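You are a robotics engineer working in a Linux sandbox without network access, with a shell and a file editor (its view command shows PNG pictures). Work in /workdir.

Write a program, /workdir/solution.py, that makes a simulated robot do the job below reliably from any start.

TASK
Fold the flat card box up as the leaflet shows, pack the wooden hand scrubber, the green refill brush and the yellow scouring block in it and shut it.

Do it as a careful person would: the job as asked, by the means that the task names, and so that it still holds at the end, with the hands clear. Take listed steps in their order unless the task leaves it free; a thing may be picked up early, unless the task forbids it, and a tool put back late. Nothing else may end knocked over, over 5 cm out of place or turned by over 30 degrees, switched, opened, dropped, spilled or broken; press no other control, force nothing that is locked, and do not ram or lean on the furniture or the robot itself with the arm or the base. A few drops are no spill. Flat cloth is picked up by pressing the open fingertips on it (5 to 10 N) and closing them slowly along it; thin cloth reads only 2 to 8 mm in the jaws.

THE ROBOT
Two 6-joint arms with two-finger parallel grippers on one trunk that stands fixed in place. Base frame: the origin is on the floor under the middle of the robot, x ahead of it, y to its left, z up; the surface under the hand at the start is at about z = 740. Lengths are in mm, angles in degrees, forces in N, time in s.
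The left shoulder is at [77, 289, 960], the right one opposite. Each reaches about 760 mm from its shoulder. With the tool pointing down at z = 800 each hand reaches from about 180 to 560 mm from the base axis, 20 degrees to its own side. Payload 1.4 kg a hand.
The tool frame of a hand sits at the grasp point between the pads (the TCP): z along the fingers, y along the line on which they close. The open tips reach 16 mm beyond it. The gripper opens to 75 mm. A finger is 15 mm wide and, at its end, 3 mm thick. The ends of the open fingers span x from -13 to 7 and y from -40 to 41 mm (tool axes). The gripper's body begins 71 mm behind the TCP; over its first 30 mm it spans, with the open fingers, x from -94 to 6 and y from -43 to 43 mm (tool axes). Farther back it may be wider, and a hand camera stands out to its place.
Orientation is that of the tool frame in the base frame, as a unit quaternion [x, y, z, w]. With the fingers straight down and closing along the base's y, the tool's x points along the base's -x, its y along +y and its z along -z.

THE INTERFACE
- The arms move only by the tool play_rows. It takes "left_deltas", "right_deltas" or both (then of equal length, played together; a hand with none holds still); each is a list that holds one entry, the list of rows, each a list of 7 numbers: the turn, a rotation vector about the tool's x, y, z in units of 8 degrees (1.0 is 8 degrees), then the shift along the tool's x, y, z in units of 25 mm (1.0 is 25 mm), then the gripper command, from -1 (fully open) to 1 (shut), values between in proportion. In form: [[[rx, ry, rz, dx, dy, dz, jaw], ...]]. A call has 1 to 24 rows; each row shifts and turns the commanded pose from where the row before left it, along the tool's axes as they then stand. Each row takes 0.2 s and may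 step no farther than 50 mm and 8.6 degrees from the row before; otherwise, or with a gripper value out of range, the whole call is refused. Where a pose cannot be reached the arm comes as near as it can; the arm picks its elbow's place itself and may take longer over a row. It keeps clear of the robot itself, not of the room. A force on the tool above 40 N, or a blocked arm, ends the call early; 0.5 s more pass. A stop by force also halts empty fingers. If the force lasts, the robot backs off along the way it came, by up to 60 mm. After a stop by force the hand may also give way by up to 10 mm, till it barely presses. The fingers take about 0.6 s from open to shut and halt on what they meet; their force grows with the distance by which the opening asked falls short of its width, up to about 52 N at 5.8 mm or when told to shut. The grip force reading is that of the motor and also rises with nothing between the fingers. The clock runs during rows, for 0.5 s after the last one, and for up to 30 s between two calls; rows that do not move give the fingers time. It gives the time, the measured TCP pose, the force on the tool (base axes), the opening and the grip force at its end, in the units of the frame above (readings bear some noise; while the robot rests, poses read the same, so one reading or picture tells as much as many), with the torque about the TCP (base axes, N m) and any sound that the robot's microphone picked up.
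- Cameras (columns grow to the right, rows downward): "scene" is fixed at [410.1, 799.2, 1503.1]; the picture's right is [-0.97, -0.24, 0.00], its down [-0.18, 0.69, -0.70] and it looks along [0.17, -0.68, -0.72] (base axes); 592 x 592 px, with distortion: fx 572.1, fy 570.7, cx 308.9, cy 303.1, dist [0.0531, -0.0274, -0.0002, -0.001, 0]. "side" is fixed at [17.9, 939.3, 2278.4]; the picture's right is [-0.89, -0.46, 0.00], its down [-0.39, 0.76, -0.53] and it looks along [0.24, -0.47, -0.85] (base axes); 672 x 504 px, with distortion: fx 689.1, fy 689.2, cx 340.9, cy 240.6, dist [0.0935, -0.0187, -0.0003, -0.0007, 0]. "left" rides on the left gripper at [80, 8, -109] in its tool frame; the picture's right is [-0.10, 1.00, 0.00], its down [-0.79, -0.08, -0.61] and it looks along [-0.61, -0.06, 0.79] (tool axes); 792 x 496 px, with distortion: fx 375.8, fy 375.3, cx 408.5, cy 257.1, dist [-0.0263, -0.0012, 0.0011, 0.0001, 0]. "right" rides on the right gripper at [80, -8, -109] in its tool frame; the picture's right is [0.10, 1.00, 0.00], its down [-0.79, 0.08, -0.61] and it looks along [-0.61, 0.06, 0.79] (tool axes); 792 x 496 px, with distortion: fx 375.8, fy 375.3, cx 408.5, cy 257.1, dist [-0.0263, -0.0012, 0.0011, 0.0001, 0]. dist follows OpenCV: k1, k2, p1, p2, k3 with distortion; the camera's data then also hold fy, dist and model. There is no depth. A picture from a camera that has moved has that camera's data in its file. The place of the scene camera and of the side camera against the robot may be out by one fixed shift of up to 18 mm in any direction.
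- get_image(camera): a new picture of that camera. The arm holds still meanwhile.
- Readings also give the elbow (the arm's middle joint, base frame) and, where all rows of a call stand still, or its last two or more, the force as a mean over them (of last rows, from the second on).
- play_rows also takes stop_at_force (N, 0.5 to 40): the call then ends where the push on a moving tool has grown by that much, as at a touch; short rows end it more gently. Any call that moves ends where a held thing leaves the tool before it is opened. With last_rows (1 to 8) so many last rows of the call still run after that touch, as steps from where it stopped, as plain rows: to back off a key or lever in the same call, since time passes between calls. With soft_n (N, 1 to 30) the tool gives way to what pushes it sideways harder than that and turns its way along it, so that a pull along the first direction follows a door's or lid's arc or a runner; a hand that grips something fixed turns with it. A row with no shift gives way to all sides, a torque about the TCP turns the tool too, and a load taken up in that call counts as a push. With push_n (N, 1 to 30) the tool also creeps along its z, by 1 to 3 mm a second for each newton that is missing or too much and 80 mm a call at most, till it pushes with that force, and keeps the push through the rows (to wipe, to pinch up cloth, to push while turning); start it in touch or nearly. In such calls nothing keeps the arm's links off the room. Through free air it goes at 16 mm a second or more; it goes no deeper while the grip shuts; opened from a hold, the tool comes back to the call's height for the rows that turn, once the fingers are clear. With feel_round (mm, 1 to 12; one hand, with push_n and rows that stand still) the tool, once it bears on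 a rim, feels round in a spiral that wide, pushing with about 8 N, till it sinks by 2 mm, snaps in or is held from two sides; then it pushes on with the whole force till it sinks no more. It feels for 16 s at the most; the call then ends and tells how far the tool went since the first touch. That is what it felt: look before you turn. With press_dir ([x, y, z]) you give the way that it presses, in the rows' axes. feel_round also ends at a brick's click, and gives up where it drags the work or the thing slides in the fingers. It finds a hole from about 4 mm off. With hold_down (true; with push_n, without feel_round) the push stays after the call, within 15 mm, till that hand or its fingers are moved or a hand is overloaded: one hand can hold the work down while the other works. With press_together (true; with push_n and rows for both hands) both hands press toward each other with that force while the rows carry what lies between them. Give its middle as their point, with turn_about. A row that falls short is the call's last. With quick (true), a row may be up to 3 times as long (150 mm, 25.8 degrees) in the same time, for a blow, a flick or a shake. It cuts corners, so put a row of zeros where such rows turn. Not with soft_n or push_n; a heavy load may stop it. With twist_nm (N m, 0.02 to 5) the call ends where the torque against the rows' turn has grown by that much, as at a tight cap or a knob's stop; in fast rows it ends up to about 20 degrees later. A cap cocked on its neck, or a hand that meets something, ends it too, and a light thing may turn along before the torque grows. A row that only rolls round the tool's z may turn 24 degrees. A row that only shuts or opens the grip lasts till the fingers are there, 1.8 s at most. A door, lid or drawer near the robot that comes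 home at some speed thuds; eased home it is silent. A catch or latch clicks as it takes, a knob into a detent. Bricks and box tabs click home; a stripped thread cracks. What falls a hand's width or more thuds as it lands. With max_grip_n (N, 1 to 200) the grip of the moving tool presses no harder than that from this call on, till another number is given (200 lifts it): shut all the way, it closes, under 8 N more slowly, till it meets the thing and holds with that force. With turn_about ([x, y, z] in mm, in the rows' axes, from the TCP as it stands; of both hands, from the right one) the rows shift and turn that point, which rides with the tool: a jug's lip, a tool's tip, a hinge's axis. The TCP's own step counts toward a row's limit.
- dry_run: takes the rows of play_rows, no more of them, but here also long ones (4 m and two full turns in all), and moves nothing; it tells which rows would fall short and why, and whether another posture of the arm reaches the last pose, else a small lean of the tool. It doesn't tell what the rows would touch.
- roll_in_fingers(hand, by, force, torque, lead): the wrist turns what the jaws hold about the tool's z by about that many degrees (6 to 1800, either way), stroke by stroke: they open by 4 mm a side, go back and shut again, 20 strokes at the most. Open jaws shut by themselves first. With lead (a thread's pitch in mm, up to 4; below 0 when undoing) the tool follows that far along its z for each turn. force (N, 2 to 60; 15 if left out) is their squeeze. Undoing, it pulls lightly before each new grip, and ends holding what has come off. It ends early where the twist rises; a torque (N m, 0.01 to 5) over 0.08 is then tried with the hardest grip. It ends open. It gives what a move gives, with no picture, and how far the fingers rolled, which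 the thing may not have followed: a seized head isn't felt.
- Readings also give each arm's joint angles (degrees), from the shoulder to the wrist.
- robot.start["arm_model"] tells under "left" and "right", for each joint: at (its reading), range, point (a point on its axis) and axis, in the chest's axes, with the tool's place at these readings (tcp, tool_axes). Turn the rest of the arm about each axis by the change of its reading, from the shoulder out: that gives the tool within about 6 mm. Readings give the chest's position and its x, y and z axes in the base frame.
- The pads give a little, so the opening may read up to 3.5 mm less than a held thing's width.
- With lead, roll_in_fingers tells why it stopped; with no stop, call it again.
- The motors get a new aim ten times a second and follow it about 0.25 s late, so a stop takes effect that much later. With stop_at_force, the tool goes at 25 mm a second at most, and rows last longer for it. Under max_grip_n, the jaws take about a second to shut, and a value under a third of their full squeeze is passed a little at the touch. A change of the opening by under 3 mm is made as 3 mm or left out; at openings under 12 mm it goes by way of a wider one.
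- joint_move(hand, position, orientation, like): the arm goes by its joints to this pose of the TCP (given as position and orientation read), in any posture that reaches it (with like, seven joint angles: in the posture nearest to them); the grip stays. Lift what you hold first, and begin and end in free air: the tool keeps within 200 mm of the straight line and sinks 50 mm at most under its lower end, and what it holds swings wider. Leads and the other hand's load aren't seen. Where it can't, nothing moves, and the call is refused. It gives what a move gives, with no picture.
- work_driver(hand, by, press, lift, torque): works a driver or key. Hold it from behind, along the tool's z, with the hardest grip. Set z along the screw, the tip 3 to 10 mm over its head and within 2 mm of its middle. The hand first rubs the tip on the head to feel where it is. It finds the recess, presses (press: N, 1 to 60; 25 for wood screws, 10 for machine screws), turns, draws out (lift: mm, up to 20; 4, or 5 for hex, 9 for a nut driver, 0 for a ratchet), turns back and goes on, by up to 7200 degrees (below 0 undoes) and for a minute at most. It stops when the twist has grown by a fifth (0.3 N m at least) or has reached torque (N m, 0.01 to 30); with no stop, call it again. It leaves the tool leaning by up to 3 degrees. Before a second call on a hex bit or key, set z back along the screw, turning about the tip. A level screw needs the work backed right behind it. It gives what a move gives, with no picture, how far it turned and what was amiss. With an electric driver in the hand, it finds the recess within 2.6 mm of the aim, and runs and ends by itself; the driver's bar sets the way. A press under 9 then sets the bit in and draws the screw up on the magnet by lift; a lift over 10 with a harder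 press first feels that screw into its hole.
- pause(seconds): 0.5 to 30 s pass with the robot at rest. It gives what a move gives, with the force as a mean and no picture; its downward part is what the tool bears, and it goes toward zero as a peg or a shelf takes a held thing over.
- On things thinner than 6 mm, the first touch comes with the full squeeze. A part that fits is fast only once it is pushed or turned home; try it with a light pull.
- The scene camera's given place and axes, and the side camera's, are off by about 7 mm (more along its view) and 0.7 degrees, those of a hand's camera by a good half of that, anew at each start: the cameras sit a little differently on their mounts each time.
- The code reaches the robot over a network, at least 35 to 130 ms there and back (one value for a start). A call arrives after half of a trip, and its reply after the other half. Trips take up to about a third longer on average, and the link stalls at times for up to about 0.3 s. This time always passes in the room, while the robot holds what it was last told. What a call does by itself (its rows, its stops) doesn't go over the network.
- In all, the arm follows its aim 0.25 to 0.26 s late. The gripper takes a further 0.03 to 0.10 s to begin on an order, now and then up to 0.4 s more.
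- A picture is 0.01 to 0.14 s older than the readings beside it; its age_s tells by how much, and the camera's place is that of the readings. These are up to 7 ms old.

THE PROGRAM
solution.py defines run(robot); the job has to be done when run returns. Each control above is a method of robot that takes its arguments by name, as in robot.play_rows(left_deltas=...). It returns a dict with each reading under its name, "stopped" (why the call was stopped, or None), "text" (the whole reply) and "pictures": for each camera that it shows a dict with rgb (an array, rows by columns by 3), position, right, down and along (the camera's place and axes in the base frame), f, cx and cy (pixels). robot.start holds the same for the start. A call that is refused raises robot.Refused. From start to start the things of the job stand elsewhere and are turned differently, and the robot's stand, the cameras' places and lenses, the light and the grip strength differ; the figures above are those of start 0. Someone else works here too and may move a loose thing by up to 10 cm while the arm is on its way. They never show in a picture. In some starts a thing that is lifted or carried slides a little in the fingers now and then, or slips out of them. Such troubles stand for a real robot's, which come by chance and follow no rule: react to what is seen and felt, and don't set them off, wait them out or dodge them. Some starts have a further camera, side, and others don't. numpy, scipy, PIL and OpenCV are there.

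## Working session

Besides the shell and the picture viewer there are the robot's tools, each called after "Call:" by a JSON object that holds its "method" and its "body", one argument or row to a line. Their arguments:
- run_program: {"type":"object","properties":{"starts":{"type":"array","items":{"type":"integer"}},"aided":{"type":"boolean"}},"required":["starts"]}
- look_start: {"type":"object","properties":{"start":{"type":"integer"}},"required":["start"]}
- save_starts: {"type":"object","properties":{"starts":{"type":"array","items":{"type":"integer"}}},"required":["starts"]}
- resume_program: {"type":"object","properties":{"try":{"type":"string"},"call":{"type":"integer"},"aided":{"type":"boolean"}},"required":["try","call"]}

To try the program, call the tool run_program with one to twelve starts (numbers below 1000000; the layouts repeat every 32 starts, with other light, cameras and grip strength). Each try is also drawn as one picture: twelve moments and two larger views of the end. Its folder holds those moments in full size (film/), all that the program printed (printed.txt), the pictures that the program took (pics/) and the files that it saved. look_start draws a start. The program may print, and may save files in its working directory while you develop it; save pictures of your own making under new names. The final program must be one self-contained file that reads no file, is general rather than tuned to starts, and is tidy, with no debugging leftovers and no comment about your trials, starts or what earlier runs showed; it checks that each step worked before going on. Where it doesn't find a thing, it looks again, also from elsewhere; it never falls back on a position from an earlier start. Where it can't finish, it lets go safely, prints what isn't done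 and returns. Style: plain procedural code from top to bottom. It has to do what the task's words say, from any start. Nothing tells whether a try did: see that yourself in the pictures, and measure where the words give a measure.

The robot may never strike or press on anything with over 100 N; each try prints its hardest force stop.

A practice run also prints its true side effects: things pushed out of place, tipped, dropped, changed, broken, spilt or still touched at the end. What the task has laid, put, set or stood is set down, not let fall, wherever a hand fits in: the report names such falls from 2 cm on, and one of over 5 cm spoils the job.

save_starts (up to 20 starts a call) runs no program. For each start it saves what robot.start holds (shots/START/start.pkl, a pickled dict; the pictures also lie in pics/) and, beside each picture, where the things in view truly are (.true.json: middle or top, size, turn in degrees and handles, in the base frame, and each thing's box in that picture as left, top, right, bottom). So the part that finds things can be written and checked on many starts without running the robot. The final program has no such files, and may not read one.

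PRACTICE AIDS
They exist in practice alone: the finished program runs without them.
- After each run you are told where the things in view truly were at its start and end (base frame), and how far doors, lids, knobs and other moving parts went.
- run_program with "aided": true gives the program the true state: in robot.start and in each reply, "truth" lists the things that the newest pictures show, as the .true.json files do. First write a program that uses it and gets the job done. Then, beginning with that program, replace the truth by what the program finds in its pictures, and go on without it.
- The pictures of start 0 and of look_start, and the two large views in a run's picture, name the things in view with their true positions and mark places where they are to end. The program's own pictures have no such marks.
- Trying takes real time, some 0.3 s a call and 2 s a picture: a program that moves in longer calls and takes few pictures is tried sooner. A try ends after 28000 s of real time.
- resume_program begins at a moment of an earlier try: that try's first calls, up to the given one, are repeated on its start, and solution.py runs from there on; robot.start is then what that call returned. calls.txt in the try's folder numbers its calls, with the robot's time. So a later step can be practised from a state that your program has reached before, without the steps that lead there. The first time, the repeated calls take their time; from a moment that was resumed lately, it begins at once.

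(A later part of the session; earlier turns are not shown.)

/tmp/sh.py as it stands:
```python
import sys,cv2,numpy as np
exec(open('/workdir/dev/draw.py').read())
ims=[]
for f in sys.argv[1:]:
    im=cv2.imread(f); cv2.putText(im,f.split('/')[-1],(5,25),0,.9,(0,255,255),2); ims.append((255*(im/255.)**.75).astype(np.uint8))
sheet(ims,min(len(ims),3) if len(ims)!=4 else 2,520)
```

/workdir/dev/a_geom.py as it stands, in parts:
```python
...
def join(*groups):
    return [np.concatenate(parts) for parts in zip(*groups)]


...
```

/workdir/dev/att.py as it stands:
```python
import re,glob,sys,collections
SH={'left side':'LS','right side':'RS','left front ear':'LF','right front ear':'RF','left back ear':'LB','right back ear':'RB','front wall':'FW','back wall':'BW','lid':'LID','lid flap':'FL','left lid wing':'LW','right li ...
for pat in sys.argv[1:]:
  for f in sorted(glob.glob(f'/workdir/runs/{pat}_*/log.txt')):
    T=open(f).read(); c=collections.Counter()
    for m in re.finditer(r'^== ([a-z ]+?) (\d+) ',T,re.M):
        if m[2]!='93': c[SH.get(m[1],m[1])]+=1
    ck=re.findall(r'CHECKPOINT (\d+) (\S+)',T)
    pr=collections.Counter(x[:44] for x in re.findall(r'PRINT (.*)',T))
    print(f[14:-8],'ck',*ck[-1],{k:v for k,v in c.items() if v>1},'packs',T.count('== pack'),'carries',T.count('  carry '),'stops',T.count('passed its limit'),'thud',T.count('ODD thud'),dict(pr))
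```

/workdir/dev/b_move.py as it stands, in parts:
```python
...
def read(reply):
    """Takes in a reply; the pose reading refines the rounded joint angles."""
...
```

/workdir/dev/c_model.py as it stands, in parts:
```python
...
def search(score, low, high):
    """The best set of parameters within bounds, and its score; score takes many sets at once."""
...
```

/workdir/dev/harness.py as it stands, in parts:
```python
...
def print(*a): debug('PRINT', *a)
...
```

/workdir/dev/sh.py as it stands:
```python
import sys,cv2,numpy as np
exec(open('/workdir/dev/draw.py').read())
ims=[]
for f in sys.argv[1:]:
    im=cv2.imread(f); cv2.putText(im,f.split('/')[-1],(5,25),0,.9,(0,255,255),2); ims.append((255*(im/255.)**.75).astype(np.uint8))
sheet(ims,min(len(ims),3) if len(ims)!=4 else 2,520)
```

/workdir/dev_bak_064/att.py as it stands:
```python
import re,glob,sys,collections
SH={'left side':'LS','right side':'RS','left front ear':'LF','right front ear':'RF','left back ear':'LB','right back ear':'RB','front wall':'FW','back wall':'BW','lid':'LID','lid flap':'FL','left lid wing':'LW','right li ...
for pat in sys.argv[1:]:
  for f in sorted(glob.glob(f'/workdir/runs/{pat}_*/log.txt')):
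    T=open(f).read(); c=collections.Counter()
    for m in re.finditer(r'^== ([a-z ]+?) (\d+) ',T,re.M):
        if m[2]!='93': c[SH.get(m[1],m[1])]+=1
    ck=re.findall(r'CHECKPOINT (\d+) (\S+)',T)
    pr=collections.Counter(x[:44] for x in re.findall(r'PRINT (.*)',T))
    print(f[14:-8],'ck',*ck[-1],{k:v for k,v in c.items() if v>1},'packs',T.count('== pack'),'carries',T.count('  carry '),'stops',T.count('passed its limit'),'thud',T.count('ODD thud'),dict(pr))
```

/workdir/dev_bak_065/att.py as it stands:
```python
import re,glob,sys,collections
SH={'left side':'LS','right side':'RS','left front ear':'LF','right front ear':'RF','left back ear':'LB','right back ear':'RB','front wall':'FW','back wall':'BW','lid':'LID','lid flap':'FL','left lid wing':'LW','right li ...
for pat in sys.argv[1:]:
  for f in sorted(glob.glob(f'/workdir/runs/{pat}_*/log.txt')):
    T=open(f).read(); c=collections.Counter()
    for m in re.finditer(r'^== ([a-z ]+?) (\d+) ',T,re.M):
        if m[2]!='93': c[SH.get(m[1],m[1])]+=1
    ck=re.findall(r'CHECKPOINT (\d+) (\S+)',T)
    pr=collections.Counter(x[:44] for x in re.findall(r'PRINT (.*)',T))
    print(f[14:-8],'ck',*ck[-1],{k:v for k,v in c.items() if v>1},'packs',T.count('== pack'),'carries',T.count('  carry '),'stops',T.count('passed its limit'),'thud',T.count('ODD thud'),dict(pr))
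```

View /tmp/a.png

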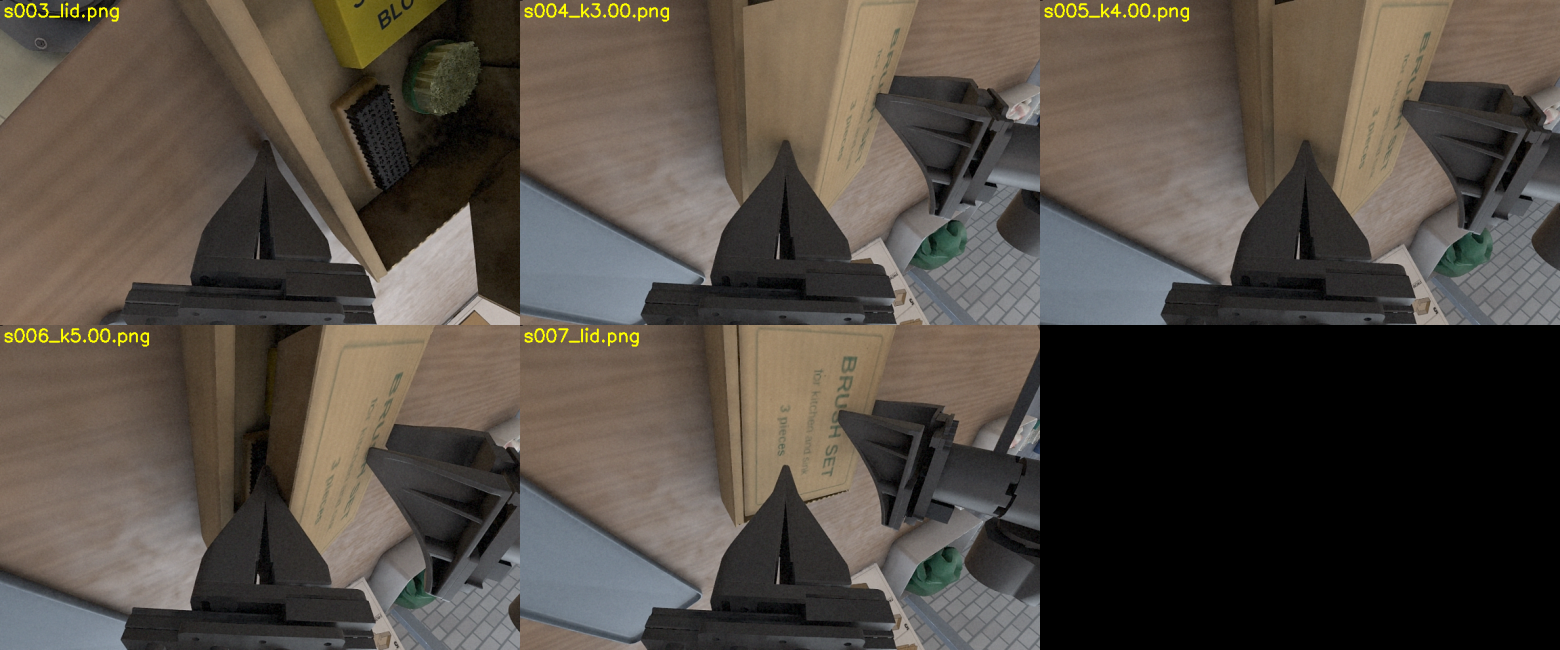

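```bash
cd /workdir; grep -H "k4.00 .*err\|k5.00 .*err\|lid err" runs/06[1-4]*/log.txt | sed 's/runs.//; s/.log.txt//; s/ \[k[0-9.]* [0-9.]*N\]//g; s/back \[[^]]*\]//; s/\(LF\|RF\|LB\|RB\|WT\|IW\|LS\|RS\|FW\)=[0-9]* //g; s/  */ /g' | cut -c1-130 | awk -F: '{if($1!=p){print ""; printf "%s",$1; p=$1; n=0} n++; if(n<=3) printf " |%s",$2}' | sed 's/ F \[[^]]*\]*//g; s/ tip / /g' | cut -c1-260; grep -H "k4.00\|k4.50\|k5.00" runs/065*/log.txt | sed 's/runs.065_//; s/.log.txt//; s/back \[[^]]*\]//; s/  */ /g' | awk -F: '{if($1!=p){print ""; printf "%s",$1; p=$1; n=0} n++; if(n<=3) printf " |%s",$2}' | cut -c1-220
```

```text
061_start10 | lid err [ 8. 5.9 -0.9] BW=90 LID=55 [-3.9 31.2 81.2] | k4.00 6.5N err [ 6.1 -2.2 -1.3] BW=86 LID=74 FL=86 [ -0.5 -65.8 85.4] | k5.00 6.6N err [ 7.4 6.6 -2.5] BW=86 LID=77 FL=126 [ 1.2 -60.5 60. ]
061_start28 | lid err [-0.4 18.2 -0.2] BW=90 LID=54 [-1.2 30.9 79.7] | k4.00 5.7N err [-3.8 7.2 0.1] BW=85 LID=71 FL=95 [ 0.7 -60.7 89.3] | k5.00 5.4N err [-3.8 7.5 0. ] BW=87 LID=80 FL=105 [ 0.7 -64.1 62.4]
061_start32 | lid err [-5.8 6.6 -1.6] BW=90 LID=56 [-3.3 31.6 81.2] | k4.00 4.8N err [-8.8 -1. -0.5] BW=85 LID=72 FL=85 [ -0.5 -63.7 86.9] | k5.00 4.4N err [-8.8 -0.7 -0.5] BW=87 LID=81 FL=98 [ -0.4 -64.6 58.7]
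061_start40 | lid err [-8.8 9.9 1.4] BW=90 LID=54 [ 0.9 33.1 80.9] | k4.00 4.4N err [-9.1 1. 1.1] BW=85 LID=71 FL=86 [ -0.3 -65.4 87.8] | k5.00 4.6N err [-9.1 1. 1.1] BW=86 LID=80 FL=100 [ -0.8 -65.3 59.2]
061_start41 | lid err [ 6.6 11.7 -0.2] BW=90 LID=55 LW=91 [-1.9 31.9 80.4] | k4.00 4.6N err [ 5. 4.7 -0.2] BW=85 LID=70 FL=93 LW=91 [ -0.3 -64. 87.6] | k5.00 3.8N err [ 5. 4.8 -0.1] BW=87 LID=80 FL=102 LW=91 [ 0.1 -67.4 57.3]
061_start6 | lid err [ 2.3 6.5 -0.3] BW=90 LID=54 [ 0.1 31.6 81.2] | k4.00 4.1N err [ 1.1 -3.4 0.2] BW=86 LID=75 FL=83 [ -2.6 -63.5 85.3] | k5.00 5.7N err [ 2.9 12.2 -1.3] BW=86 LID=73 FL=127 [ -0.7 -58.9 60.6]
062_start16 | lid err [-7.5 12.2 0.3] BW=90 LID=55 [-1.5 34. 78.9] | k4.00 5.7N err [-9.1 5.1 0.2] BW=85 LID=72 FL=91 [ 0.3 -63.1 87.3] | k5.00 5.2N err [-9. 5.2 0.2] BW=86 LID=80 FL=104 [ 0.2 -64.8 61.9]
063_start13 | lid err [-0.7 11.2 -0.3] BW=90 LID=54 LW=90 [-4.7 30.9 80.6] | k4.00 4.7N err [-2.5 2.6 -0.2] BW=85 LID=71 FL=94 LW=90 [ -0.2 -62.8 87.1] | k5.00 4.3N err [-2.5 2.7 -0.2] BW=86 LID=80 FL=103 LW=90 [ -0.3 -64.9 60.1]
063_start18 | lid err [ 5.2 7.8 -0.8] BW=90 LID=57 [-0.7 31.5 80.7] | k4.00 5.1N err [ 3.7 1.2 -0.7] BW=85 LID=73 FL=89 [ 0.4 -62.3 87.5] | k5.00 5.0N err [ 3.3 2.3 -1. ] BW=87 LID=81 FL=106 [ 0.4 -64.3 60.3]
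063_start21 | lid err [-1.8 7. 1.1] BW=90 LID=57 [-5. 32.9 79.7] | k4.00 5.9N err [-4.1 0.9 0.7] BW=85 LID=72 FL=94 [ 0.7 -60.9 89.5] | k5.00 5.7N err [-4.3 1.4 0.7] BW=86 LID=80 FL=104 [ 0.6 -64. 62.8]
063_start25 | lid err [-9.9 12.3 0.1] BW=90 LID=56 [-2.5 32.5 80.3] | k4.00 4.1N err [-10.1 5.8 0.2] BW=85 LID=71 FL=91 [ -2.1 -64.1 86.1] | k5.00 4.2N err [-10.1 5.7 0.3] BW=87 LID=82 FL=100 [ -2.1 -66.5 58.2]
063_start29 | lid err [-6.6 6.7 -0.5] BW=90 LID=58 [-3.1 33.8 78.8] | k4.00 4.0N err [-7.8 1.8 -0.5] BW=85 LID=72 FL=89 [ -1.2 -62.9 88.3] | k5.00 4.4N err [-8.1 1.7 -0.8] BW=87 LID=81 FL=100 [ -0.9 -65.3 59.6]
063_start30 | lid err [-19.8 9.1 0.5] BW=90 LID=56 [-1.1 33.3 79.3] | k4.00 4.1N err [-21.8 2.6 0.1] BW=85 LID=70 FL=90 [ 1.9 -64.3 88.4] | k5.00 3.2N err [-22.6 0.8 -0.4] BW=86 LID=80 FL=95 [ 0.7 -66.2 60.5]
063_start37 | lid err [-1.6 10.6 -0.7] BW=90 LID=53 [-3. 32.9 79.9] | k4.00 4.3N err [-3.1 2.3 -1.1] BW=85 LID=73 FL=87 [ -1.7 -63.3 86.6] | k5.00 4.7N err [-3.3 2.2 -1.1] BW=87 LID=81 FL=100 [ -1.2 -63.8 60.1]
064_start11 | lid err [-9.9 9.6 -0.9] BW=90 LID=54 [-1.2 29.7 81.8] | k4.00 3.5N err [-10.1 -0.5 -0.7] BW=85 LID=71 FL=91 [ -0.5 -62.6 88.7] | k5.00 3.9N err [-9.9 -0.8 -0.7] BW=87 LID=82 FL=98 [ -0.7 -66. 58.6]
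064_start15 | lid err [ 8.4 9. -1.5] BW=90 LID=55 [-0.7 33.1 80.3] | k4.00 3.1N err [ 8.1 2.4 -1.3] BW=85 LID=71 FL=96 [ -2.6 -63.8 84.2] | k5.00 2.5N err [ 8.1 2.4 -1.3] BW=86 LID=78 FL=102 [ -2.8 -65.9 58.6]
064_start19 | lid err [ 3.4 14.7 -0.6] BW=90 LID=53 [-2.1 31.1 81.6] | k4.00 4.3N err [ 2.1 5.3 -0.5] BW=85 LID=71 FL=88 [ -0.8 -64.1 87.1] | k5.00 4.4N err [ 2. 5.3 -0.5] BW=86 LID=80 FL=102 [ -0.6 -65.1 59.9]
064_start26 | lid err [-2.5 3.3 -1.3] BW=90 LID=56 [-1.5 33.2 80.4] | k4.00 3.0N err [-3.1 -0.5 -1.4] BW=85 LID=70 FL=90 [ -1.1 -63.9 86.3] | k5.00 3.3N err [-3.2 -0.4 -1.4] BW=86 LID=80 FL=95 [ -1. -66.3 58.1]
064_start27 | lid err [-10. 4.2 0.7] BW=90 LID=58 [ 1.3 34.3 79.3] | k4.00 6.3N err [-9.3 0.5 -0.4] BW=85 LID=71 FL=99 [ -0.6 -61.6 88.9] | k5.00 5.6N err [-9.2 0.5 -0.4] BW=87 LID=78 FL=110 [ 0.6 -64.5 62.1]
064_start49 | lid err [ 3.5 7.7 -1.3] BW=90 LID=63 [ 0.8 34. 79.9] | k4.00 5.2N err [ 2.9 0.6 -2.6] BW=86 LID=77 FL=78 [ 1.3 -64.6 88.1] | k5.00 11.0N err [ 2.6 -0.5 -2.9] BW=87 LID=77 FL=80 [ 1.1 -67. 81.6]
064_start63 | lid err [-12. 7.5 0.2] BW=91 LID=40 LW=84 [-1.9 42. 86. ] | k4.00 1.8N err [-8.8 21.3 1.5] BW=91 LID=39 FL=57 [ -0.7 -69.2 87.8] | k5.00 1.6N err [-10.1 29.4 1. ] BW=91 LID=40 FL=75 [ 1.6 -69.6 60.1]
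064_start67 | lid err [-8.4 11.1 1. ] BW=90 LID=58 LW=90 [-0.9 34.6 78.8] | k4.00 4.3N err [-9.1 8.6 0.8] BW=85 LID=70 FL=96 LW=90 [ -0.6 -61.8 88.6] | k5.00 3.5N err [-9.1 8.6 0.8] BW=86 LID=79 FL=103 LW=90 [ -0.8 -65.4 58.4]

start100 | k4.00 3.2N tip [ -1.2 -62.7 86.4] F [ 5. -1. 1.] | k4.50 3.6N tip [ -1.2 -64.6 73. ] F [ 1. -2. 0.] | k5.00 3.6N tip [ -0.9 -65.3 60.2] F [ 2. -0. 0.]
start101 | k4.00 3.6N tip [ -2.5 -65.7 84. ] F [ 1. -3. -2.] | k4.50 3.1N tip [ -1.9 -67.9 71.4] F [-1. -3. -3.] | k5.00 3.5N tip [ -2. -69. 56.6] F [-2. -4. -5.]
start110 | k4.00 3.6N tip [ -0.8 -63. 88.2] F [-3. -7. 2.] | k4.50 5.0N tip [ -1.7 -63.1 76.8] F [ 1. -8. 7.] | k5.00 7.4N tip [ -1.8 -63.8 75. ] F [ 0. -13. 12.]
start112 | k4.00 4.0N tip [ 0. -63.3 87.4] F [-2. -8. 2.] | k4.50 4.4N tip [ -0. -63. 74.] F [ 2. -2. 0.] | k5.00 4.5N tip [ -0.4 -64.7 59.5] F [-5. -8. 1.]
start113 | k4.00 4.7N tip [ 0. -63. 87.8] F [ 2. -3. 0.] | k4.50 4.7N tip [ -0.6 -63.6 73.2] F [-5. -6. 1.] | k5.00 4.8N tip [ -1. -65.4 58.6] F [-5. -9. 1.]
start116 | k4.00 3.9N tip [ -0.8 -63.7 88.6] F [-4. -7. 2.] | k4.50 3.3N tip [ -0.6 -65.2 74.3] F [-0. -3. 2.] | k5.00 2.9N tip [ -0.9 -66.9 59.4] F [-1. -4. 1.]
start118 | k4.00 6.1N tip [ -1.5 -65.1 85.6] F [ -4. -10. 2.] | k4.50 6.8N tip [ -1.7 -63.9 74.1] F [-4. -9. 2.] | k5.00 6.2N tip [ 3.4 -59.7 61.9] F [-3. -6. 1.]
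start120 | k4.00 4.2N tip [ -1. -64.2 88.2] F [-1. -7. 2.] | k4.50 4.8N tip [ -0.9 -63.3 76.3] F [ 0. -2. 2.] | k5.00 4.3N tip [ -0.8 -65.7 59.7] F [-5. -7. 1.]
start127 | k4.00 5.4N tip [ 0.1 -64.4 89. ] F [-2. -8. 2.] | k4.50 5.5N tip [ 0.2 -63.8 75.2] F [ 1. -4. 3.] | k5.00 5.4N tip [ 0.2 -65.1 62.2] F [-3. -6. 2.]
start129 | k4.00 4.4N tip [ -1.5 -64.1 86.8] F [ 1. -5. -1.] | k4.50 4.5N tip [ -1.4 -64.3 71.5] F [4. 1. 1.] | k5.00 4.6N tip [ -1.3 -65.4 58.4] F [-1. -5. -2.]
```

```bash
cd /workdir; grep -v "^  place\|cal view" runs/065_start100/log.txt | sed 's/ \[[-0-9. Nr]*\]\( \[[-0-9. Nr]*\]\)\{3,\}/ ../; s/LS=90 RS=90 LF=.* FW/FW/' | cut -c1-170 | sed -n '/CHECKPOINT 3/,/CHECKPOINT 7/p' | grep -v "k[1-8] \|table tip\|bears tip\|pried tip\|route" | head -130; grep "^cal" runs/065_start100/log.txt
```

```text
CHECKPOINT 3 682.6 real 950 cpu 51 ['232260', '194924']
  in place front wall -10.68
  carry left right side [30.  -0.2 -0.1 -0.5] 4 -0.0
  #27 glance left 69/81 at 365 138 -88 err [ 5.2  3.1 -0.5]
 ..    led tip [97.6 -0.4 31.3] F [-2.  1.  0.]
  #28 look 0.93 at 362 162 0 err [ 3.3  1.8 -0.1] LS=87 RS=88 LF=85 RF=88 LB=90 RB=70
== front wall 0 right [ 7.8  2.2 -0.8 -1.6] 10 -0.39
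  #29 glance left 63/79 at 360 162 0 err [ 1.8  1.6 -0.3]
    holds tip [-8.9 44.6  4.4] F [-2.  5. 28.]
  #30 glance right 70/72 at 360 161 -0 err [ 1.3  1.9 -0.3]
  ODD None stopped in row 7 (right hand): the held thing left the tool; the commanded pose is now the measured one []
  ODD None stopped in row 7 (right hand): the held thing left the tool; the commanded pose is now the measured one []
    k9 6N gap 16 tip [ -0.6 -69.9  32.9] F [ 4. -2.  5.]
    k10 6N gap 28 tip [ -1.3 -65.2  23.2] F [ 1. -3.  9.]
    down 27 tip [  0.7 -67.    9.9] F [4. 8. 4.]
    squeezed gap 8.4 tip [ -1.8 -74.6  10.8] F [-2. -3. -5.]
    strip 10 gap 9.2 grip 11 tip [ -1.6 -74.2   9.8] F [-0.  0. 13.]
  ODD click, click None []
    strip 16 gap 9.2 grip 11 tip [ -0.1 -74.7  10.8] F [-0.  0. 17.]
  #31 look 0.93 at 365 159 0 err [4.2 1.7 0.1] FW=90 WT=84(80) IW=96(99)
CHECKPOINT 4 860.3 real 1231 cpu 59 ['232260', '194956']
  in place back wall -1.25
  carry left left side [30.  -0.2 -0.1 -0.5] 2 -0.0
  #32 glance left 57/58 at 364 157 -0 err [3.3 0.1 0.1]
 [0N 2.2] [1N 2.2]    led tip [-97.8  -0.8  31.8] F [ 3.  1. -3.]
  #33 look 0.95 at 387 111 -35 err [ 2.8 -0.  -0. ] FW=90 WT=84(80) IW=96(99)
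== back wall 0 left left side [ 30.  -45.   48.    0.2] -0.29
  #34 glance left 71/79 at 385 113 -36 err [ 1.2  1.9 -0.7]
 [1N 2.0] [3N 2.2] [3N 2.2]PRINT the left hand is far off its path
  #35 look 0.23 at 398 117 -38 err [-18.7 -17.4  -4.9  10.4] FW=90 WT=84(75) IW=96(104) BW=10(3)
  #36 look 0.94 at 420 135 -33 err [3.4 0.2 0.2] FW=90 WT=84(75) IW=96(104) BW=8(3)
== back wall 0 left left side [ 30.  -45.   54.3   0.3] -0.32
  #37 glance left 86/99 at 420 138 -33 err [3.5 3.1 0. ]
 ..    led tip [-96.1  69.8  44.3] F [-4.  1. -0.]
  #38 look 0.81 at 420 138 -34 err [2.1 0.4 0.3] FW=90 WT=84(75) IW=96(104) BW=40 LID=0(7)
== back wall 0 left left side [ 30. -45.  55.   1.] -0.31
  #39 glance left 71/86 at 420 141 -34 err [ 2.9  3.9 -0.6]
 ..    led tip [-95.5  69.7  44.5] F [ 2.  1. -3.]
  #40 look 0.77 at 419 142 -37 err [ 1.3 -0.1  0.1] FW=90 WT=84(75) IW=96(104) BW=41 LID=0(7)
  in place back wall -0.84
  carry left left side [30.  -0.2  0.1 -0.2] 2 -0.0
  #41 glance left 50/59 at 421 141 -37 err [ 3.8 -1.2 -0.5]
 [1N 2.2] [1N 2.2]    led tip [-95.8   2.1  32.4] F [-2.  1. -1.]
  #42 look 0.78 at 390 95 -43 err [1.8 1.6 0.1] FW=90 WT=84(75) IW=96(104) BW=39 LID=0(7)
== back wall 0 left left side [ 30.  -45.   55.    0.7] -0.41
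  #43 glance left 73/86 at 390 97 -43 err [ 1.8  3.8 -0.5]
 ..    led tip [-97.   70.8  44.1] F [ 1.  1. -1.]
  #44 look 0.65 at 390 100 -45 err [2.2 0.6 0.2] FW=90 WT=84(75) IW=96(104) BW=43(37) LID=0(8)
== back wall 0 left left side [ 30.  -45.   55.    0.1] -0.75
  #45 glance left 73/84 at 391 103 -46 err [ 2.3  3.8 -0.7]
 ..    led tip [-97.4  70.6  43.3] F [ 3.  1. -2.]
  #46 look 0.87 at 389 102 -45 err [ 2.   0.6 -0.   2.9] FW=90 WT=84(75) IW=96(104) BW=41 LID=0(7)
CHECKPOINT 5 1271.5 real 1793 cpu 101 ['232260', '185392']
  in place left lid wing -2.91
  carry left left side [30.   0.5 22.7  0.7] 4 -0.04
  #47 glance left 55/75 at 386 100 -46 err [-1.8 -0.8 -0.5  3.2]
 ..    led tip [-96.8  38.2  74.3] F [1. 4. 1.]
  #48 look 0.93 at 293 170 -92 err [0.6 2.5 0.5 3.5] FW=90 WT=84(75) IW=96(104) BW=41(38)
== left lid wing 167 left [   8.3    0.4    0.9 -211.6   37.2   -2.7] -0.92
  #49 glance right 9/60 at 294 168 -90 err [1.6 0.3 1.2 3.3]
PRINT the box has moved
  #50 look 0.95 at 294 169 -92 err [1.7 1.3 0.2 3.4] FW=90 WT=84(75) IW=96(104) BW=41(38)
== left lid wing 167 left [   7.6    1.     0.1 -210.4   35.8   -2.4] -0.91
  #51 glance right 12/60 at 294 168 -90 err [1.8 0.7 1.  3.2]
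PRINT the box has moved
  #52 look 0.95 at 294 169 -92 err [ 1.8  1.3 -0.4  3.5] FW=90 WT=84(75) IW=96(104) BW=41(38)
== left lid wing 167 left [   7.6    1.     0.1 -210.4   35.8   -2.4] -0.91
  #53 glance right 12/59 at 294 167 -90 err [ 2.  -0.6  1.3  3.3]
PRINT the box has moved
  #54 look 0.95 at 294 169 -92 err [ 2.   1.7 -0.2  3.3] FW=90 WT=84(75) IW=96(104) BW=40(38)
  in place left lid wing -0.91
  carry left left side [30.  -2.5 22.7  0.8] 2 -0.04
  #55 glance left 44/76 at 293 171 -93 err [ 0.4  3.1 -0.6  3.3]
 [0N 2.0] [0N 2.0]    led tip [-96.9  39.6  72. ] F [ 0.  5. -2.]
  #56 look 0.89 at 291 110 -75 err [2.3 1.9 0.3 3.2] FW=90 WT=84(75) IW=96(104) BW=41(38)
== left lid wing 167 left [   7.9   -0.     0.7 -212.8   38.1   -0.5] -0.72
  #57 glance right 19/60 at 293 113 -76 err [ 3.8  4.8 -0.6  3.1]
    holds tip [ 10.2 177.1   7. ] F [ 6. -4. 25.]
  #58 glance left 45/51 at 293 113 -76 err [ 4.2  3.5 -0.1 -0.9]
 ..    over tip [-58.6 212.1  10.2] F [0. 2. 0.]
  #59 look 0.74 at 288 111 -76 err [ 1.   1.7 -0.   2.4] FW=90 WT=84(75) IW=96(104) BW=39 LW=57(94)
== left lid wing 167 left [   7.9   -0.     0.7 -212.8   38.1   -0.5] -0.47
  #60 glance right 42/66 at 289 120 -78 err [ 1.5 11.2 -2.1  2.3]
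    holds tip [ 10.5 160.3   4.6] F [ 4.  2. 24.]
  #61 glance left 45/56 at 289 117 -77 err [ 2.7  6.3 -0.8 -1. ]
 ..    over tip [-62.3 212.9  11.8] F [-2.  2.  3.]
  #62 look 0.89 at 291 110 -76 err [ 2.9  1.5 -0.2  2.3] FW=90 WT=84(75) IW=96(104) BW=38 LW=95
  in place right lid wing -4.57
  carry left left side [30.   1.4 21.1  0.9] 4 -0.03
  #63 glance left 67/88 at 284 110 -76 err [-4.   1.5 -0.6  2.3]
 ..    led tip [-97.6  32.9  73.1] F [-2.  1.  2.]
  #64 look 0.92 at 294 211 -108 err [ 2.5  2.9 -0.4  2.4] FW=90 WT=84(75) IW=96(104) BW=39 LW=98
== right lid wing 167 right [ 16.   10.7  -0.3 203.1  31.1   1.5] -0.95
  #65 glance left 8/55 at 294 207 -106 err [ 3.  -1.3  1.4  3.4]
PRINT the box has moved
  #66 look 0.92 at 293 211 -108 err [ 2.1  3.  -0.4  2.6] FW=90 WT=84(75) IW=96(104) BW=38 LW=98
== right lid wing 167 right [ 16.   10.8  -1.  200.3  34.8   3.9] -0.71
  #67 glance left 12/56 at 294 208 -107 err [2.6 0.3 0.6 2.4]
PRINT the box has moved
  #68 look 0.92 at 294 210 -107 err [ 2.8  1.9 -0.3  2.6] FW=90 WT=84(75) IW=96(104) BW=38 LW=98
== right lid wing 167 right [ 16.   10.9  -0.9 202.6  34.7   3.8] -0.75
  #69 glance left 13/56 at 294 207 -106 err [ 2.5 -1.3  1.   2.3]
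PRINT the box has moved
  #70 look 0.87 at 294 211 -108 err [ 2.8  3.1 -0.4  2.3] FW=90 WT=84(75) IW=96(104) BW=38 LW=98
  in place right lid wing -0.75
  carry left left side [30.  -0.4 22.   0.4] 4 -0.03
  #71 glance left 59/89 at 291 212 -108 err [-0.3  3.6 -0.5  2.3]
 ..    led tip [-96.6  34.8  71.8] F [-1.  4. -1.]
  #72 look 0.95 at 274 191 -92 err [ 2.8  3.  -0.4  2.6] FW=90 WT=84(75) IW=96(104) BW=38 LW=98
== right lid wing 167 right [ 16.   15.   -1.  200.1  36.2   3.8] -0.94
  #73 glance left 25/54 at 284 190 -92 err [12.9  1.7 -0.2  2.3]
    holds tip [-16.7 240.4   7.8] F [-6. -3. 27.]
  #74 glance right 38/50 at 278 193 -93 err [ 4.6  3.  -0.5 -0.9]
 ..    over tip [ 58.2 202.4  10.4] F [-2.  2.  2.]
  #75 look 0.84 at 275 190 -92 err [2.4 1.  0.1 2.6] FW=90 WT=84(75) IW=96(104) BW=38 LW=97 RW=93
CHECKPOINT 6 1783.3 real 2508 cpu 154 ['304896', '195040']
  in place base -3.38
  carry left left side [30.   0.3 17.7  1. ] 4 -0.02
  #76 glance left 58/80 at 271 192 -93 err [-1.4  2.5 -0.6  2.8]
 ..    led tip [-99.4  34.1  72.1] F [-5.  1.  5.]
  #77 look 0.79 at 388 112 -7 err [ 1.5 -0.9  0.1  4.2] FW=90 WT=84(75) IW=96(104) BW=40 LID=0(5) LW=93 RW=95
== base 0 left left side [30.  -0.2 -0.1 -0.5] -0.49
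  #78 glance left 48/52 at 391 111 -8 err [ 3.5 -2.2 -0.8  4.5]
 [0N 2.2] [3N 2.2]    led tip [-98.8   2.7  39.5] F [-1.  4. 13.]
  #79 look 0.82 at 385 114 -8 err [1.7 1.4 0.2] FW=90 WT=84(75) IW=96(104) BW=41 LID=0(7) LW=93 RW=96(92)
CHECKPOINT 7 1883.3 real 2650 cpu 166 ['304896', '195044']
cal [-0.2 -0.2  0.2 -2.6 -0.1 -1.3 -6.5 -1.1  1.3 -1.   1.5  0.4] [-0.4  0.2  0.5  0.6 -0.4  0.6  6.5  1.1 -1.4 -0.4  0.7  0.4] 14 [0.9 1.7 1.6 0.9 3.3 2.5 1.  0.8 1.5 1.2 1.1 2.8 1.6 0.8]
```

```bash
cd /workdir; grep -H "^== back wall" runs/06[1345]*/log.txt | sed 's/runs.//; s/.log.txt:== back wall 0//; s/ side//; s/30\. //; s/  */ /g' | awk '{if($1!=p){print ""; printf "%s",$1; p=$1} $1=""; printf " |%s",$0}' | cut -c1-200; python3 dev/att.py 065
```

```text
061_start10 | left left [ -45. 53. 0.7] -0.48
061_start16 | left right [ 43.3 -40.7 -0.5] -0.71
061_start18 | left left [ -44.4 51.3 1. ] -0.27 | left left [ -44. 52.3 0.3] -0.28 | left left [ -45. 55. 0.1] -0.34
061_start23 | left left [ -15. 26. -0.6] -0.95
061_start25 | left left [ -42.1 43.3 0.3] -0.21
061_start28 | left right [ 28.9 -33.6 -0.2] -0.53
061_start32 | left left [ -14.7 25.6 -0.3] -0.76
061_start37 | left left [ -35.5 43.7 0.9] -0.19
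061_start40 | left right [ 7.8 -23. -0.1] -0.71
061_start41 | left left [ -45. 46.3 0.4] -0.24
061_start6 | left left [ -26.8 48.4 1. ] -0.19 | left left [ -26.4 48.2 0.4] -0.19
063_start13 | left left [ -28.8 33.7 0.3] -0.42
063_start18 | left left [ -43.6 51.8 1. ] -0.27
063_start21 | left left [ -45. 46.6 0.3] -0.24
063_start23 | left left [ -15.4 26.7 -0.2] -0.86
063_start25 | left left [ -39.2 44. 0.6] -0.2
063_start29 | left left [ -35.8 45.8 0.1] -0.2
063_start30 | left left [ -36.7 44.1 1. ] -0.19
063_start31 | left left [ -41.7 44.8 0.2] -0.22
063_start37 | left left [ -34.9 44. 1. ] -0.19
064_start11 | left left [ -34.2 46.3 0.2] -0.2
064_start15 | left left [ -45. 46.6 0.2] -0.29
064_start19 | left left [ -45. 46. 0.4] -0.3
064_start24 | left left [ -12.5 25.6 0.7] -0.83
064_start26 | left left [ -37.7 42.2 1. ] -0.19
064_start27 | left right [ 16.5 -23.7 0.8] -0.32
064_start4 | left left [ -45. 47.9 0.7] -0.3 | left left [ -45. 49.2 0.3] -0.28
064_start49 | left left [ -45. 55. 0.5] -0.55
064_start63 | left left [ -40.6 44.7 0.6] -0.21
064_start67 | left right [ 22.1 -29.5 -0.6] -0.87
065_start100 | left left [ -45. 48. 0.2] -0.29 | left left [ -45. 54.3 0.3] -0.32 | left left [ -45. 55. 1.] -0.31 | left left [ -45. 55. 0.7] -0.41 | left left [ -45. 55. 0.1] -0.75
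065_start101 | left left [ -34.4 43.3 0.8] -0.18
065_start110 | left left [ -45. 48.1 0. ] -0.28
065_start112 | left right [ 41.9 -40.3 -0.4] -0.7
065_start113 | left left [ -45. 55. 0.5] -0.65
065_start116 | left left [ -14.8 27.7 -0.8] -0.98
065_start118 | left left [ -45. 48. 0.6] -0.42
065_start119 | left left [ -15.1 26.2 -0.8] -0.88
065_start120 | left left [ -36.3 43.9 0.8] -0.19
065_start127 | left left [ -40.7 44.5 0.9] -0.21
065_start129 | left left [ -40. 45.4 0.3] -0.21
065_start100 ck 10 2208.8 {'BW': 5, 'LW': 5, 'RW': 4} packs 3 carries 10 stops 0 thud 0 {'the left hand is far off its path': 1, 'the box has moved': 6}
065_start101 ck 9 1638.0 {'LS': 2, 'LID': 10} packs 5 carries 9 stops 1 thud 0 {'the left arm was held up': 1, 'the yellow scouring block has slipped from t': 1, 'the wooden hand scrubber is not to be seen a': 1, 'the lid does not go down': 3, 'the lid could not be folded. Not done: shutt': 1}
065_start110 ck 9 1553.0 {'LS': 2, 'LID': 10} packs 3 carries 8 stops 0 thud 0 {'the right hand is far off its path': 1, 'the box has moved': 1, 'the lid does not go down': 3, 'the lid could not be folded. Not done: shutt': 1}
065_start112 ck 10 1755.1 {} packs 3 carries 6 stops 0 thud 0 {}
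065_start113 ck 10 2421.7 {'LS': 3, 'FW': 2} packs 5 carries 10 stops 0 thud 0 {'the green refill brush is not between the fi': 1}
065_start116 ck 10 1824.3 {'RF': 2} packs 3 carries 6 stops 0 thud 0 {'the right hand is far off its path': 1}
065_start118 ck 10 1942.9 {'LS': 4} packs 3 carries 6 stops 3 thud 0 {'the left arm was held up': 3}
065_start119 ck 4 1126.4 {'LS': 4} packs 0 carries 7 stops 1 thud 1 {'the left hand is far off its path': 2, 'the left arm was held up': 2, 'the left side is not between the fingers': 2, 'the right side is not between the fingers': 4, 'the right arm was held up': 3, 'the right arm was held up. Not done: folding': 1}
065_start120 ck 10 1717.3 {'RW': 2} packs 3 carries 6 stops 0 thud 0 {}
065_start127 ck 10 1722.5 {} packs 4 carries 7 stops 0 thud 0 {}
065_start128 ck 3 995.0 {'LS': 4, 'FW': 10} packs 0 carries 6 stops 1 thud 0 {'the right hand is far off its path': 2, 'the inner wall is not between the fingers': 10, 'the right arm was held up': 1, 'the front wall could not be folded. Not done': 1}
065_start129 ck 10 1689.2 {} packs 3 carries 6 stops 0 thud 0 {}
```

```bash
cd /workdir; p=runs/065_start101/pics; python3 dev/sh.py $p/923_right.png $p/925_right.png $p/938_right.png $p/946_right.png; cat dev/pk.py | head -30
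```

```text
# pk.py : the packing pictures of earlier tries as views
exec(open('/workdir/dev/off.py').read())
import glob,re,json,os
from vlib import truth
def pack_views(run):
    d='/workdir/runs/'+run; S.update(pickle.load(open(d+'/ck_8.pkl','rb')))
    S.setdefault('fallen',{}); L=open(d+'/log.txt').read(); t8=float(re.search(r'CHECKPOINT 8 (\S+)',L).group(1)); m=re.search(r'CHECKPOINT 9 (\S+)',L); t9=float(m.group(1)) if m else 1e9
    calls=[l.split() for l in open(d+'/calls.txt') if 'get_image' in l]
    F=sorted((f for f in glob.glob(d+'/pics/*.png') if not os.path.basename(f).startswith('000')),key=lambda f:int(os.path.basename(f).split('_')[0]))
    F=[f for f,l in zip(F[::-1],calls[::-1]) if t8<float(l[1])<t9][::-1]
    for f in F:
        h=f.split('_')[-1][:-4]
        if h not in HANDS: continue
        pic=json.load(open(f[:-3]+'json')); pic['rgb']=cv2.imread(f)[...,::-1].copy()
        nominal=NOM[h]
        T=camera_pose(pic)@inv(nominal); S[h]['q']=ik(h,T); S[h]['load']=np.zeros(6); S[OTHER[h]]['q']=PARKED
        tip=apply(true_pose(h),TIP)
        S['reply']={k+'_finger_gap':75 if tip[2]<830 else 0 for k in HANDS}
        yield os.path.basename(f),dict(make_view(pic,true_pose(h)@S[h]['mount']),hand=h,tip=tip)
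def START(d): return None
st=pickle.load(open('/workdir/shots/0/start.pkl','rb')); S['reply']=st
NOM={h:inv(read_pose(h))@camera_pose(st['pictures'][h]) for h in HANDS}
def item_overlay(v,name,pose,txt=''):
    im=(255*(v['rgb'][...,::-1]/255.)**.75).astype(np.uint8); im[v['open']<.5]//=2; im=np.ascontiguousarray(im)
    if pose is not None:
        hull=cv2.convexHull((pixels(v,apply(pose,prism(*ITEMS[name][:2],0,20)))*8).astype(np.int32)); cv2.polylines(im,[hull],True,(0,0,255),1,cv2.LINE_AA,3)
    cv2.putText(im,txt,(5,25),0,.8,(0,255,255),2); return im
```

View /tmp/a.png

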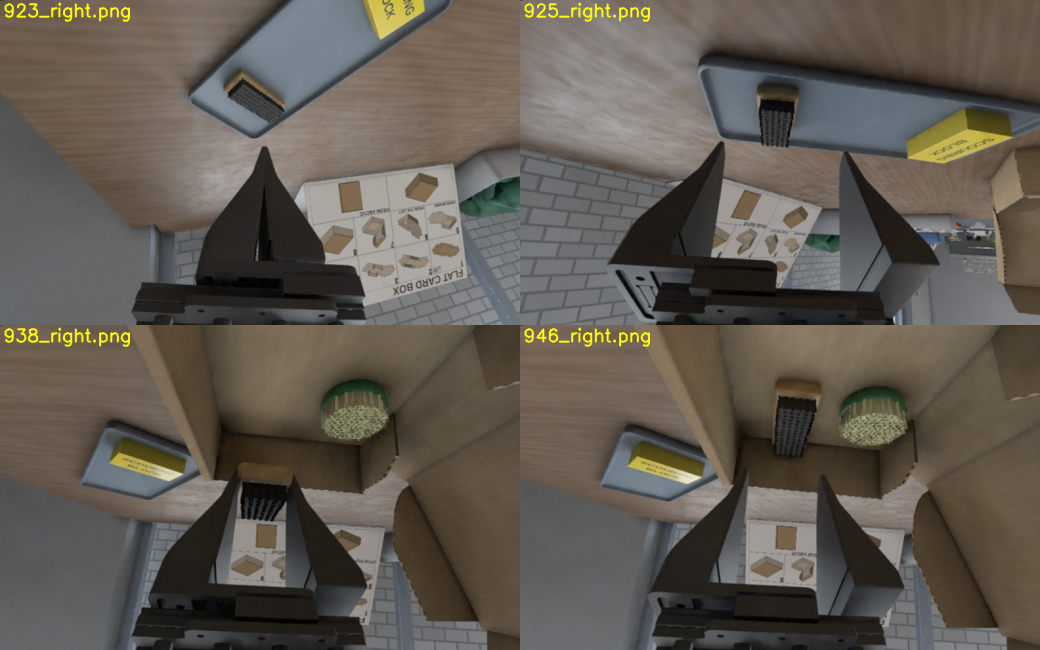

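```bash
cd /workdir; cat > dev/pr.py <<'E'
import re,glob,sys,numpy as np
num=lambda s:[float(x) for x in re.findall(r'-?\d+\.?\d*',s)]
for f in sorted(sum((glob.glob('/workdir/runs/%s*/log.txt'%r) for r in sys.argv[2:]),[])):
    L=open(f).read()
    for m in re.finditer(r'== ((?:left|right) %s) 1\d\d (\w+) \[([^]]*)\] (\S+)\n(.*?)look [\d.]+ at (-?\d+ -?\d+ -?\d+)([^\n]*)'%sys.argv[1],L,re.S):
        name,h,P,val,body,place,rest=m.groups(); k=name[0].upper()+('S' if 'side' in name else 'W')
        a=re.search(k+r'=(-?\d+)(?:\((-?\d+)\))?',rest); a=int(a.group(2) or a.group(1)) if a else 0
        T=re.findall(r'(table|bears) tip \[([^]]*)\] F \[([^]]*)\]',body)
        s=' '.join('%s(%.0f,%.1f|%.0f,%.0f)'%(t[0][0],abs(num(t[1])[0]),num(t[1])[2],abs(num(t[2])[0]),num(t[2])[2]) for t in T)
        P=num(P)
        if len(T) and (a<60 or len(sys.argv)<4): print(f.split('/')[-2].replace('_start','/'),k,h[0],'%3d'%a,'P %.0f %.0f %+.0f %.0f %.0f'%(P[0],P[1],np.sign(P[2]),P[4],P[5]),place.replace(' ',','),s,'STOP' if '40 N' in body else '')
E
python3 dev/pr.py side 063 064 065; echo; python3 dev/pr.py "lid wing" 063 064 065; echo; python3 dev/pr.py side 065 | awk '$4>=60' | head -24
```

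```text
065/100 LS l  86 P 8 -0 +1 38 0 419,212,-59 t(155,0.4|0,11) b(151,-0.0|13,3) t(156,1.5|2,10) b(136,3.2|1,1) 
065/100 RS r  88 P 8 2 -1 38 -0 408,157,-86 t(154,-1.4|3,7) b(150,-1.8|17,2) t(159,-1.4|1,7) b(141,-0.9|4,1) 
065/101 LS l  85 P 8 0 +1 39 0 458,175,-70 t(158,-0.2|0,6) b(138,0.9|0,1) 
065/101 RS r  87 P 11 5 -1 38 -0 401,180,-88 t(156,0.9|1,8) b(149,1.0|18,2) t(156,-0.1|2,8) b(138,1.4|4,2) 
065/110 RS r  85 P 8 0 -1 38 -0 413,103,-87 t(155,-0.7|1,9) b(150,-0.5|15,2) t(158,-1.6|3,6) b(141,-1.0|3,2) 
065/112 LS l  85 P 7 -0 +1 31 2 458,206,-27 t(155,-0.4|3,12) b(154,-0.5|15,6) t(157,1.7|6,17) b(138,6.9|4,2) 
065/112 RS r  86 P 10 2 -1 33 6 405,161,-87 t(154,-0.8|1,9) b(151,-1.1|13,3) t(157,-0.1|5,8) b(143,0.4|5,2) 
065/113 LS l  90 P 8 0 +1 38 -0 458,261,-88 t(156,0.4|0,10) b(153,1.1|15,1) t(156,2.1|1,7) b(125,4.8|2,-1) 
065/113 RS r  88 P 13 8 -1 39 23 385,220,-87 t(156,0.8|1,8) b(153,0.1|18,2) t(156,1.7|3,9) b(144,1.6|5,0) 
065/116 LS r  89 P 9 -2 -1 36 -5 466,97,27 t(154,0.1|1,9) b(155,-1.2|17,3) t(156,1.1|4,13) b(147,0.4|7,2) 
065/116 RS r  87 P 8 -0 -1 38 0 383,100,-95 t(154,-0.1|0,9) b(151,-0.2|17,1) t(158,-0.1|2,8) b(144,1.2|4,1) 
065/118 LS l  87 P 8 -0 +1 38 0 491,179,-12 t(157,5.6|16,28) b(128,19.2|3,-4) 
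065/118 RS r  89 P 9 -0 -1 35 4 412,94,-94 t(154,-1.2|3,9) b(152,-1.9|16,2) t(157,-0.3|2,9) b(142,0.8|5,0) 
065/119 LS l  87 P 8 1 +1 32 0 463,129,-21 t(157,0.5|2,11) b(155,0.1|16,4) t(156,2.6|4,13) b(158,1.2|18,20) 
065/119 RS r  86 P 8 -0 -1 38 0 406,97,-95 t(157,-0.2|4,6) b(154,-0.5|16,2) t(156,-0.7|1,9) b(145,1.1|5,1) 
065/120 LS l  86 P 8 0 +1 39 0 382,245,-77 t(154,-1.0|1,9) b(150,-0.6|11,4) t(158,1.5|1,8) b(136,3.7|1,1) 
065/120 RS r  87 P 13 15 -1 39 4 380,243,-77 t(155,0.9|0,9) b(151,0.8|14,1) t(156,0.2|1,7) b(141,1.2|7,0) 
065/127 LS l  84 P 8 -1 +1 37 6 410,185,-55 t(156,0.1|0,11) b(150,0.7|14,4) t(156,3.1|1,8) b(138,6.6|1,-2) 
065/127 RS r  86 P 9 0 -1 37 0 402,122,-94 t(156,-2.0|1,8) b(151,-1.7|16,3) t(158,-2.3|1,9) b(143,-1.6|4,2) 
065/128 RS r  87 P 8 -0 -1 38 0 406,101,-95 t(153,-0.8|0,8) b(151,-0.9|16,1) t(157,-1.1|3,7) b(142,0.2|3,1) 
065/129 LS l  82 P 8 4 +1 27 6 451,98,-9 t(158,0.7|0,13) b(155,-0.3|17,5) t(158,3.0|8,21) b(160,1.6|18,19) 
065/129 RS r  87 P 8 0 -1 38 -0 389,76,-111 t(154,-0.9|0,9) b(155,-1.3|18,4) t(157,1.2|1,8) b(141,5.9|4,1) Traceback (most recent call last):
  File "/workdir/dev/pr.py", line 11, in <module>
    if len(T) and (a<60 or len(sys.argv)<4): print(f.split('/')[-2].replace('_start','/'),k,h[0],'%3d'%a,'P %.0f %.0f %+.0f %.0f %.0f'%(P[0],P[1],np.sign(P[2]),P[4],P[5]),place.replace(' ',','),s,'STOP' if '40 N' in body else '')
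                                                                                                                                                                     ~^^^
IndexError: list index out of range
Traceback (most recent call last):
  File "/workdir/dev/pr.py", line 11, in <module>
    if len(T) and (a<60 or len(sys.argv)<4): print(f.split('/')[-2].replace('_start','/'),k,h[0],'%3d'%a,'P %.0f %.0f %+.0f %.0f %.0f'%(P[0],P[1],np.sign(P[2]),P[4],P[5]),place.replace(' ',','),s,'STOP' if '40 N' in body else '')
                                                                                                                                                                     ~^^^
IndexError: list index out of range
```

```bash
cd /workdir; sed -i 's/P=num(P)$/P=num(P)+[0,0]/' dev/pr.py; python3 dev/pr.py side 063 064 065; echo; python3 dev/pr.py "lid wing" 063 064 065
```

```text
063/25 LS r   0 P 16 -1 -1 38 0 482,200,42 t(156,-0.0|0,9) b(156,-2.1|21,3) t(158,0.7|8,11) b(152,-1.2|10,2) 
063/29 LS l  17 P 8 5 +1 28 0 434,204,-13 t(155,0.8|3,12) b(156,0.4|17,7) 
063/30 LS r   0 P 16 -7 -1 38 0 521,147,21 t(156,1.3|2,7) b(154,-0.5|17,4) t(158,1.9|3,10) b(151,0.5|11,4) 
064/19 LS l   0 P 8 0 +1 38 0 469,230,-24 t(158,0.5|1,12) b(155,0.4|16,5) t(154,3.6|6,17) b(149,4.8|6,-4) 
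064/19 LS l  28 P 8 0 +1 38 0 469,231,-24 t(153,0.5|0,13) b(156,0.3|18,4) t(158,3.6|11,22) STOP
064/22 LS l  25 P 8 1 +1 36 0 461,124,-13 t(155,1.6|2,13) b(156,0.4|16,4) 
064/27 LS r  16 P 16 -15 +1 31 0 471,197,-5 t(157,2.5|1,7) b(150,1.6|13,2) t(155,3.9|1,8) b(147,3.4|6,2) 
065/101 LS l  14 P 8 0 +1 39 0 457,172,-70 t(155,-1.8|1,8) b(147,-1.4|13,3) t(157,-0.3|2,9) STOP
065/110 LS r  45 P 14 -6 +1 25 -24 427,196,26 t(153,3.1|0,8) b(151,2.3|16,1) t(155,3.4|3,11) b(148,2.3|9,2) 
065/113 LS l   0 P 8 0 +1 38 0 453,261,-85 t(155,0.5|1,10) b(150,1.2|10,3) t(159,2.5|1,8) b(148,3.1|7,-0) 
065/113 LS l   0 P 8 0 +1 38 -0 455,261,-86 t(156,0.3|0,10) b(152,1.0|13,2) t(156,2.0|2,7) b(150,2.6|7,0) 
065/118 LS l  25 P 9 -1 +1 32 4 464,123,-13 t(157,2.1|0,15) b(156,0.6|17,4) STOP
065/119 LS l   0 P 8 1 +1 32 1 470,175,-17 t(158,0.5|0,11) b(155,-0.1|15,4) t(158,2.5|15,29) b(161,1.4|23,26) 
065/119 LS l   2 P 8 0 +1 36 0 479,169,-20 t(160,0.3|0,14) b(155,-0.4|18,4) t(157,3.1|7,18) b(116,22.4|1,1) 
065/128 LS r   0 P 16 -2 -1 38 -0 525,144,33 t(158,-0.1|0,9) b(155,-2.1|20,3) t(157,0.3|4,11) b(151,-1.4|11,3) 
065/128 LS r   0 P 16 -1 -1 38 0 524,143,34 t(158,-0.0|0,9) b(157,-2.6|22,2) t(158,0.3|8,10) b(153,-1.7|11,3) 
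065/128 LS r  43 P 16 -1 -1 38 0 523,140,34 t(158,-0.0|1,9) b(158,-2.6|21,3) t(157,0.4|4,11) b(138,6.8|6,1) 

063/29 RW r  43 P 16 15 -1 38 0 270,168,-92 t(143,0.5|0,8) b(138,-0.2|18,2) t(144,0.2|2,7) b(133,-0.4|7,1) 
064/24 LW l  10 P 8 -1 +1 38 0 293,132,-100 t(140,1.3|1,9) b(133,2.3|11,3) 
064/24 LW l  19 P 8 -2 +1 38 0 295,132,-100 t(146,7.8|4,10) b(130,8.1|8,7) 
064/24 LW l  19 P 8 -1 +1 37 0 295,132,-100 t(146,7.1|1,16) STOP
064/24 LW l  19 P 8 -2 +1 37 0 294,132,-100 t(146,7.3|5,12) STOP
064/24 LW l  18 P 8 -2 +1 37 0 294,132,-100 t(145,7.2|4,14) b(130,7.7|7,7) 
064/24 LW l  19 P 8 -2 +1 37 0 295,133,-100 t(146,7.5|6,11) b(126,7.9|6,6) 
064/26 LW l  12 P 8 -0 +1 38 0 298,114,-100 t(141,0.6|0,4) b(132,1.0|11,0) t(138,5.1|2,16) b(134,4.5|7,9) 
064/27 LW l  11 P 8 0 +1 38 0 289,129,-101 t(142,0.2|0,6) b(136,1.4|11,2) 
064/4 LW l   0 P 8 -0 +1 38 0 299,171,-92 t(142,3.4|1,11) b(142,3.5|13,4) t(142,4.9|3,6) b(139,5.0|8,-0) 
064/63 LW l   6 P 8 -2 +1 37 0 296,131,-100 t(144,0.5|0,8) b(136,1.0|10,2) 
065/120 RW r   3 P 16 15 -1 36 4 271,170,-92 t(144,0.0|2,9) b(138,-0.4|14,1) t(145,-1.2|1,6) b(135,-1.0|8,2) 
```

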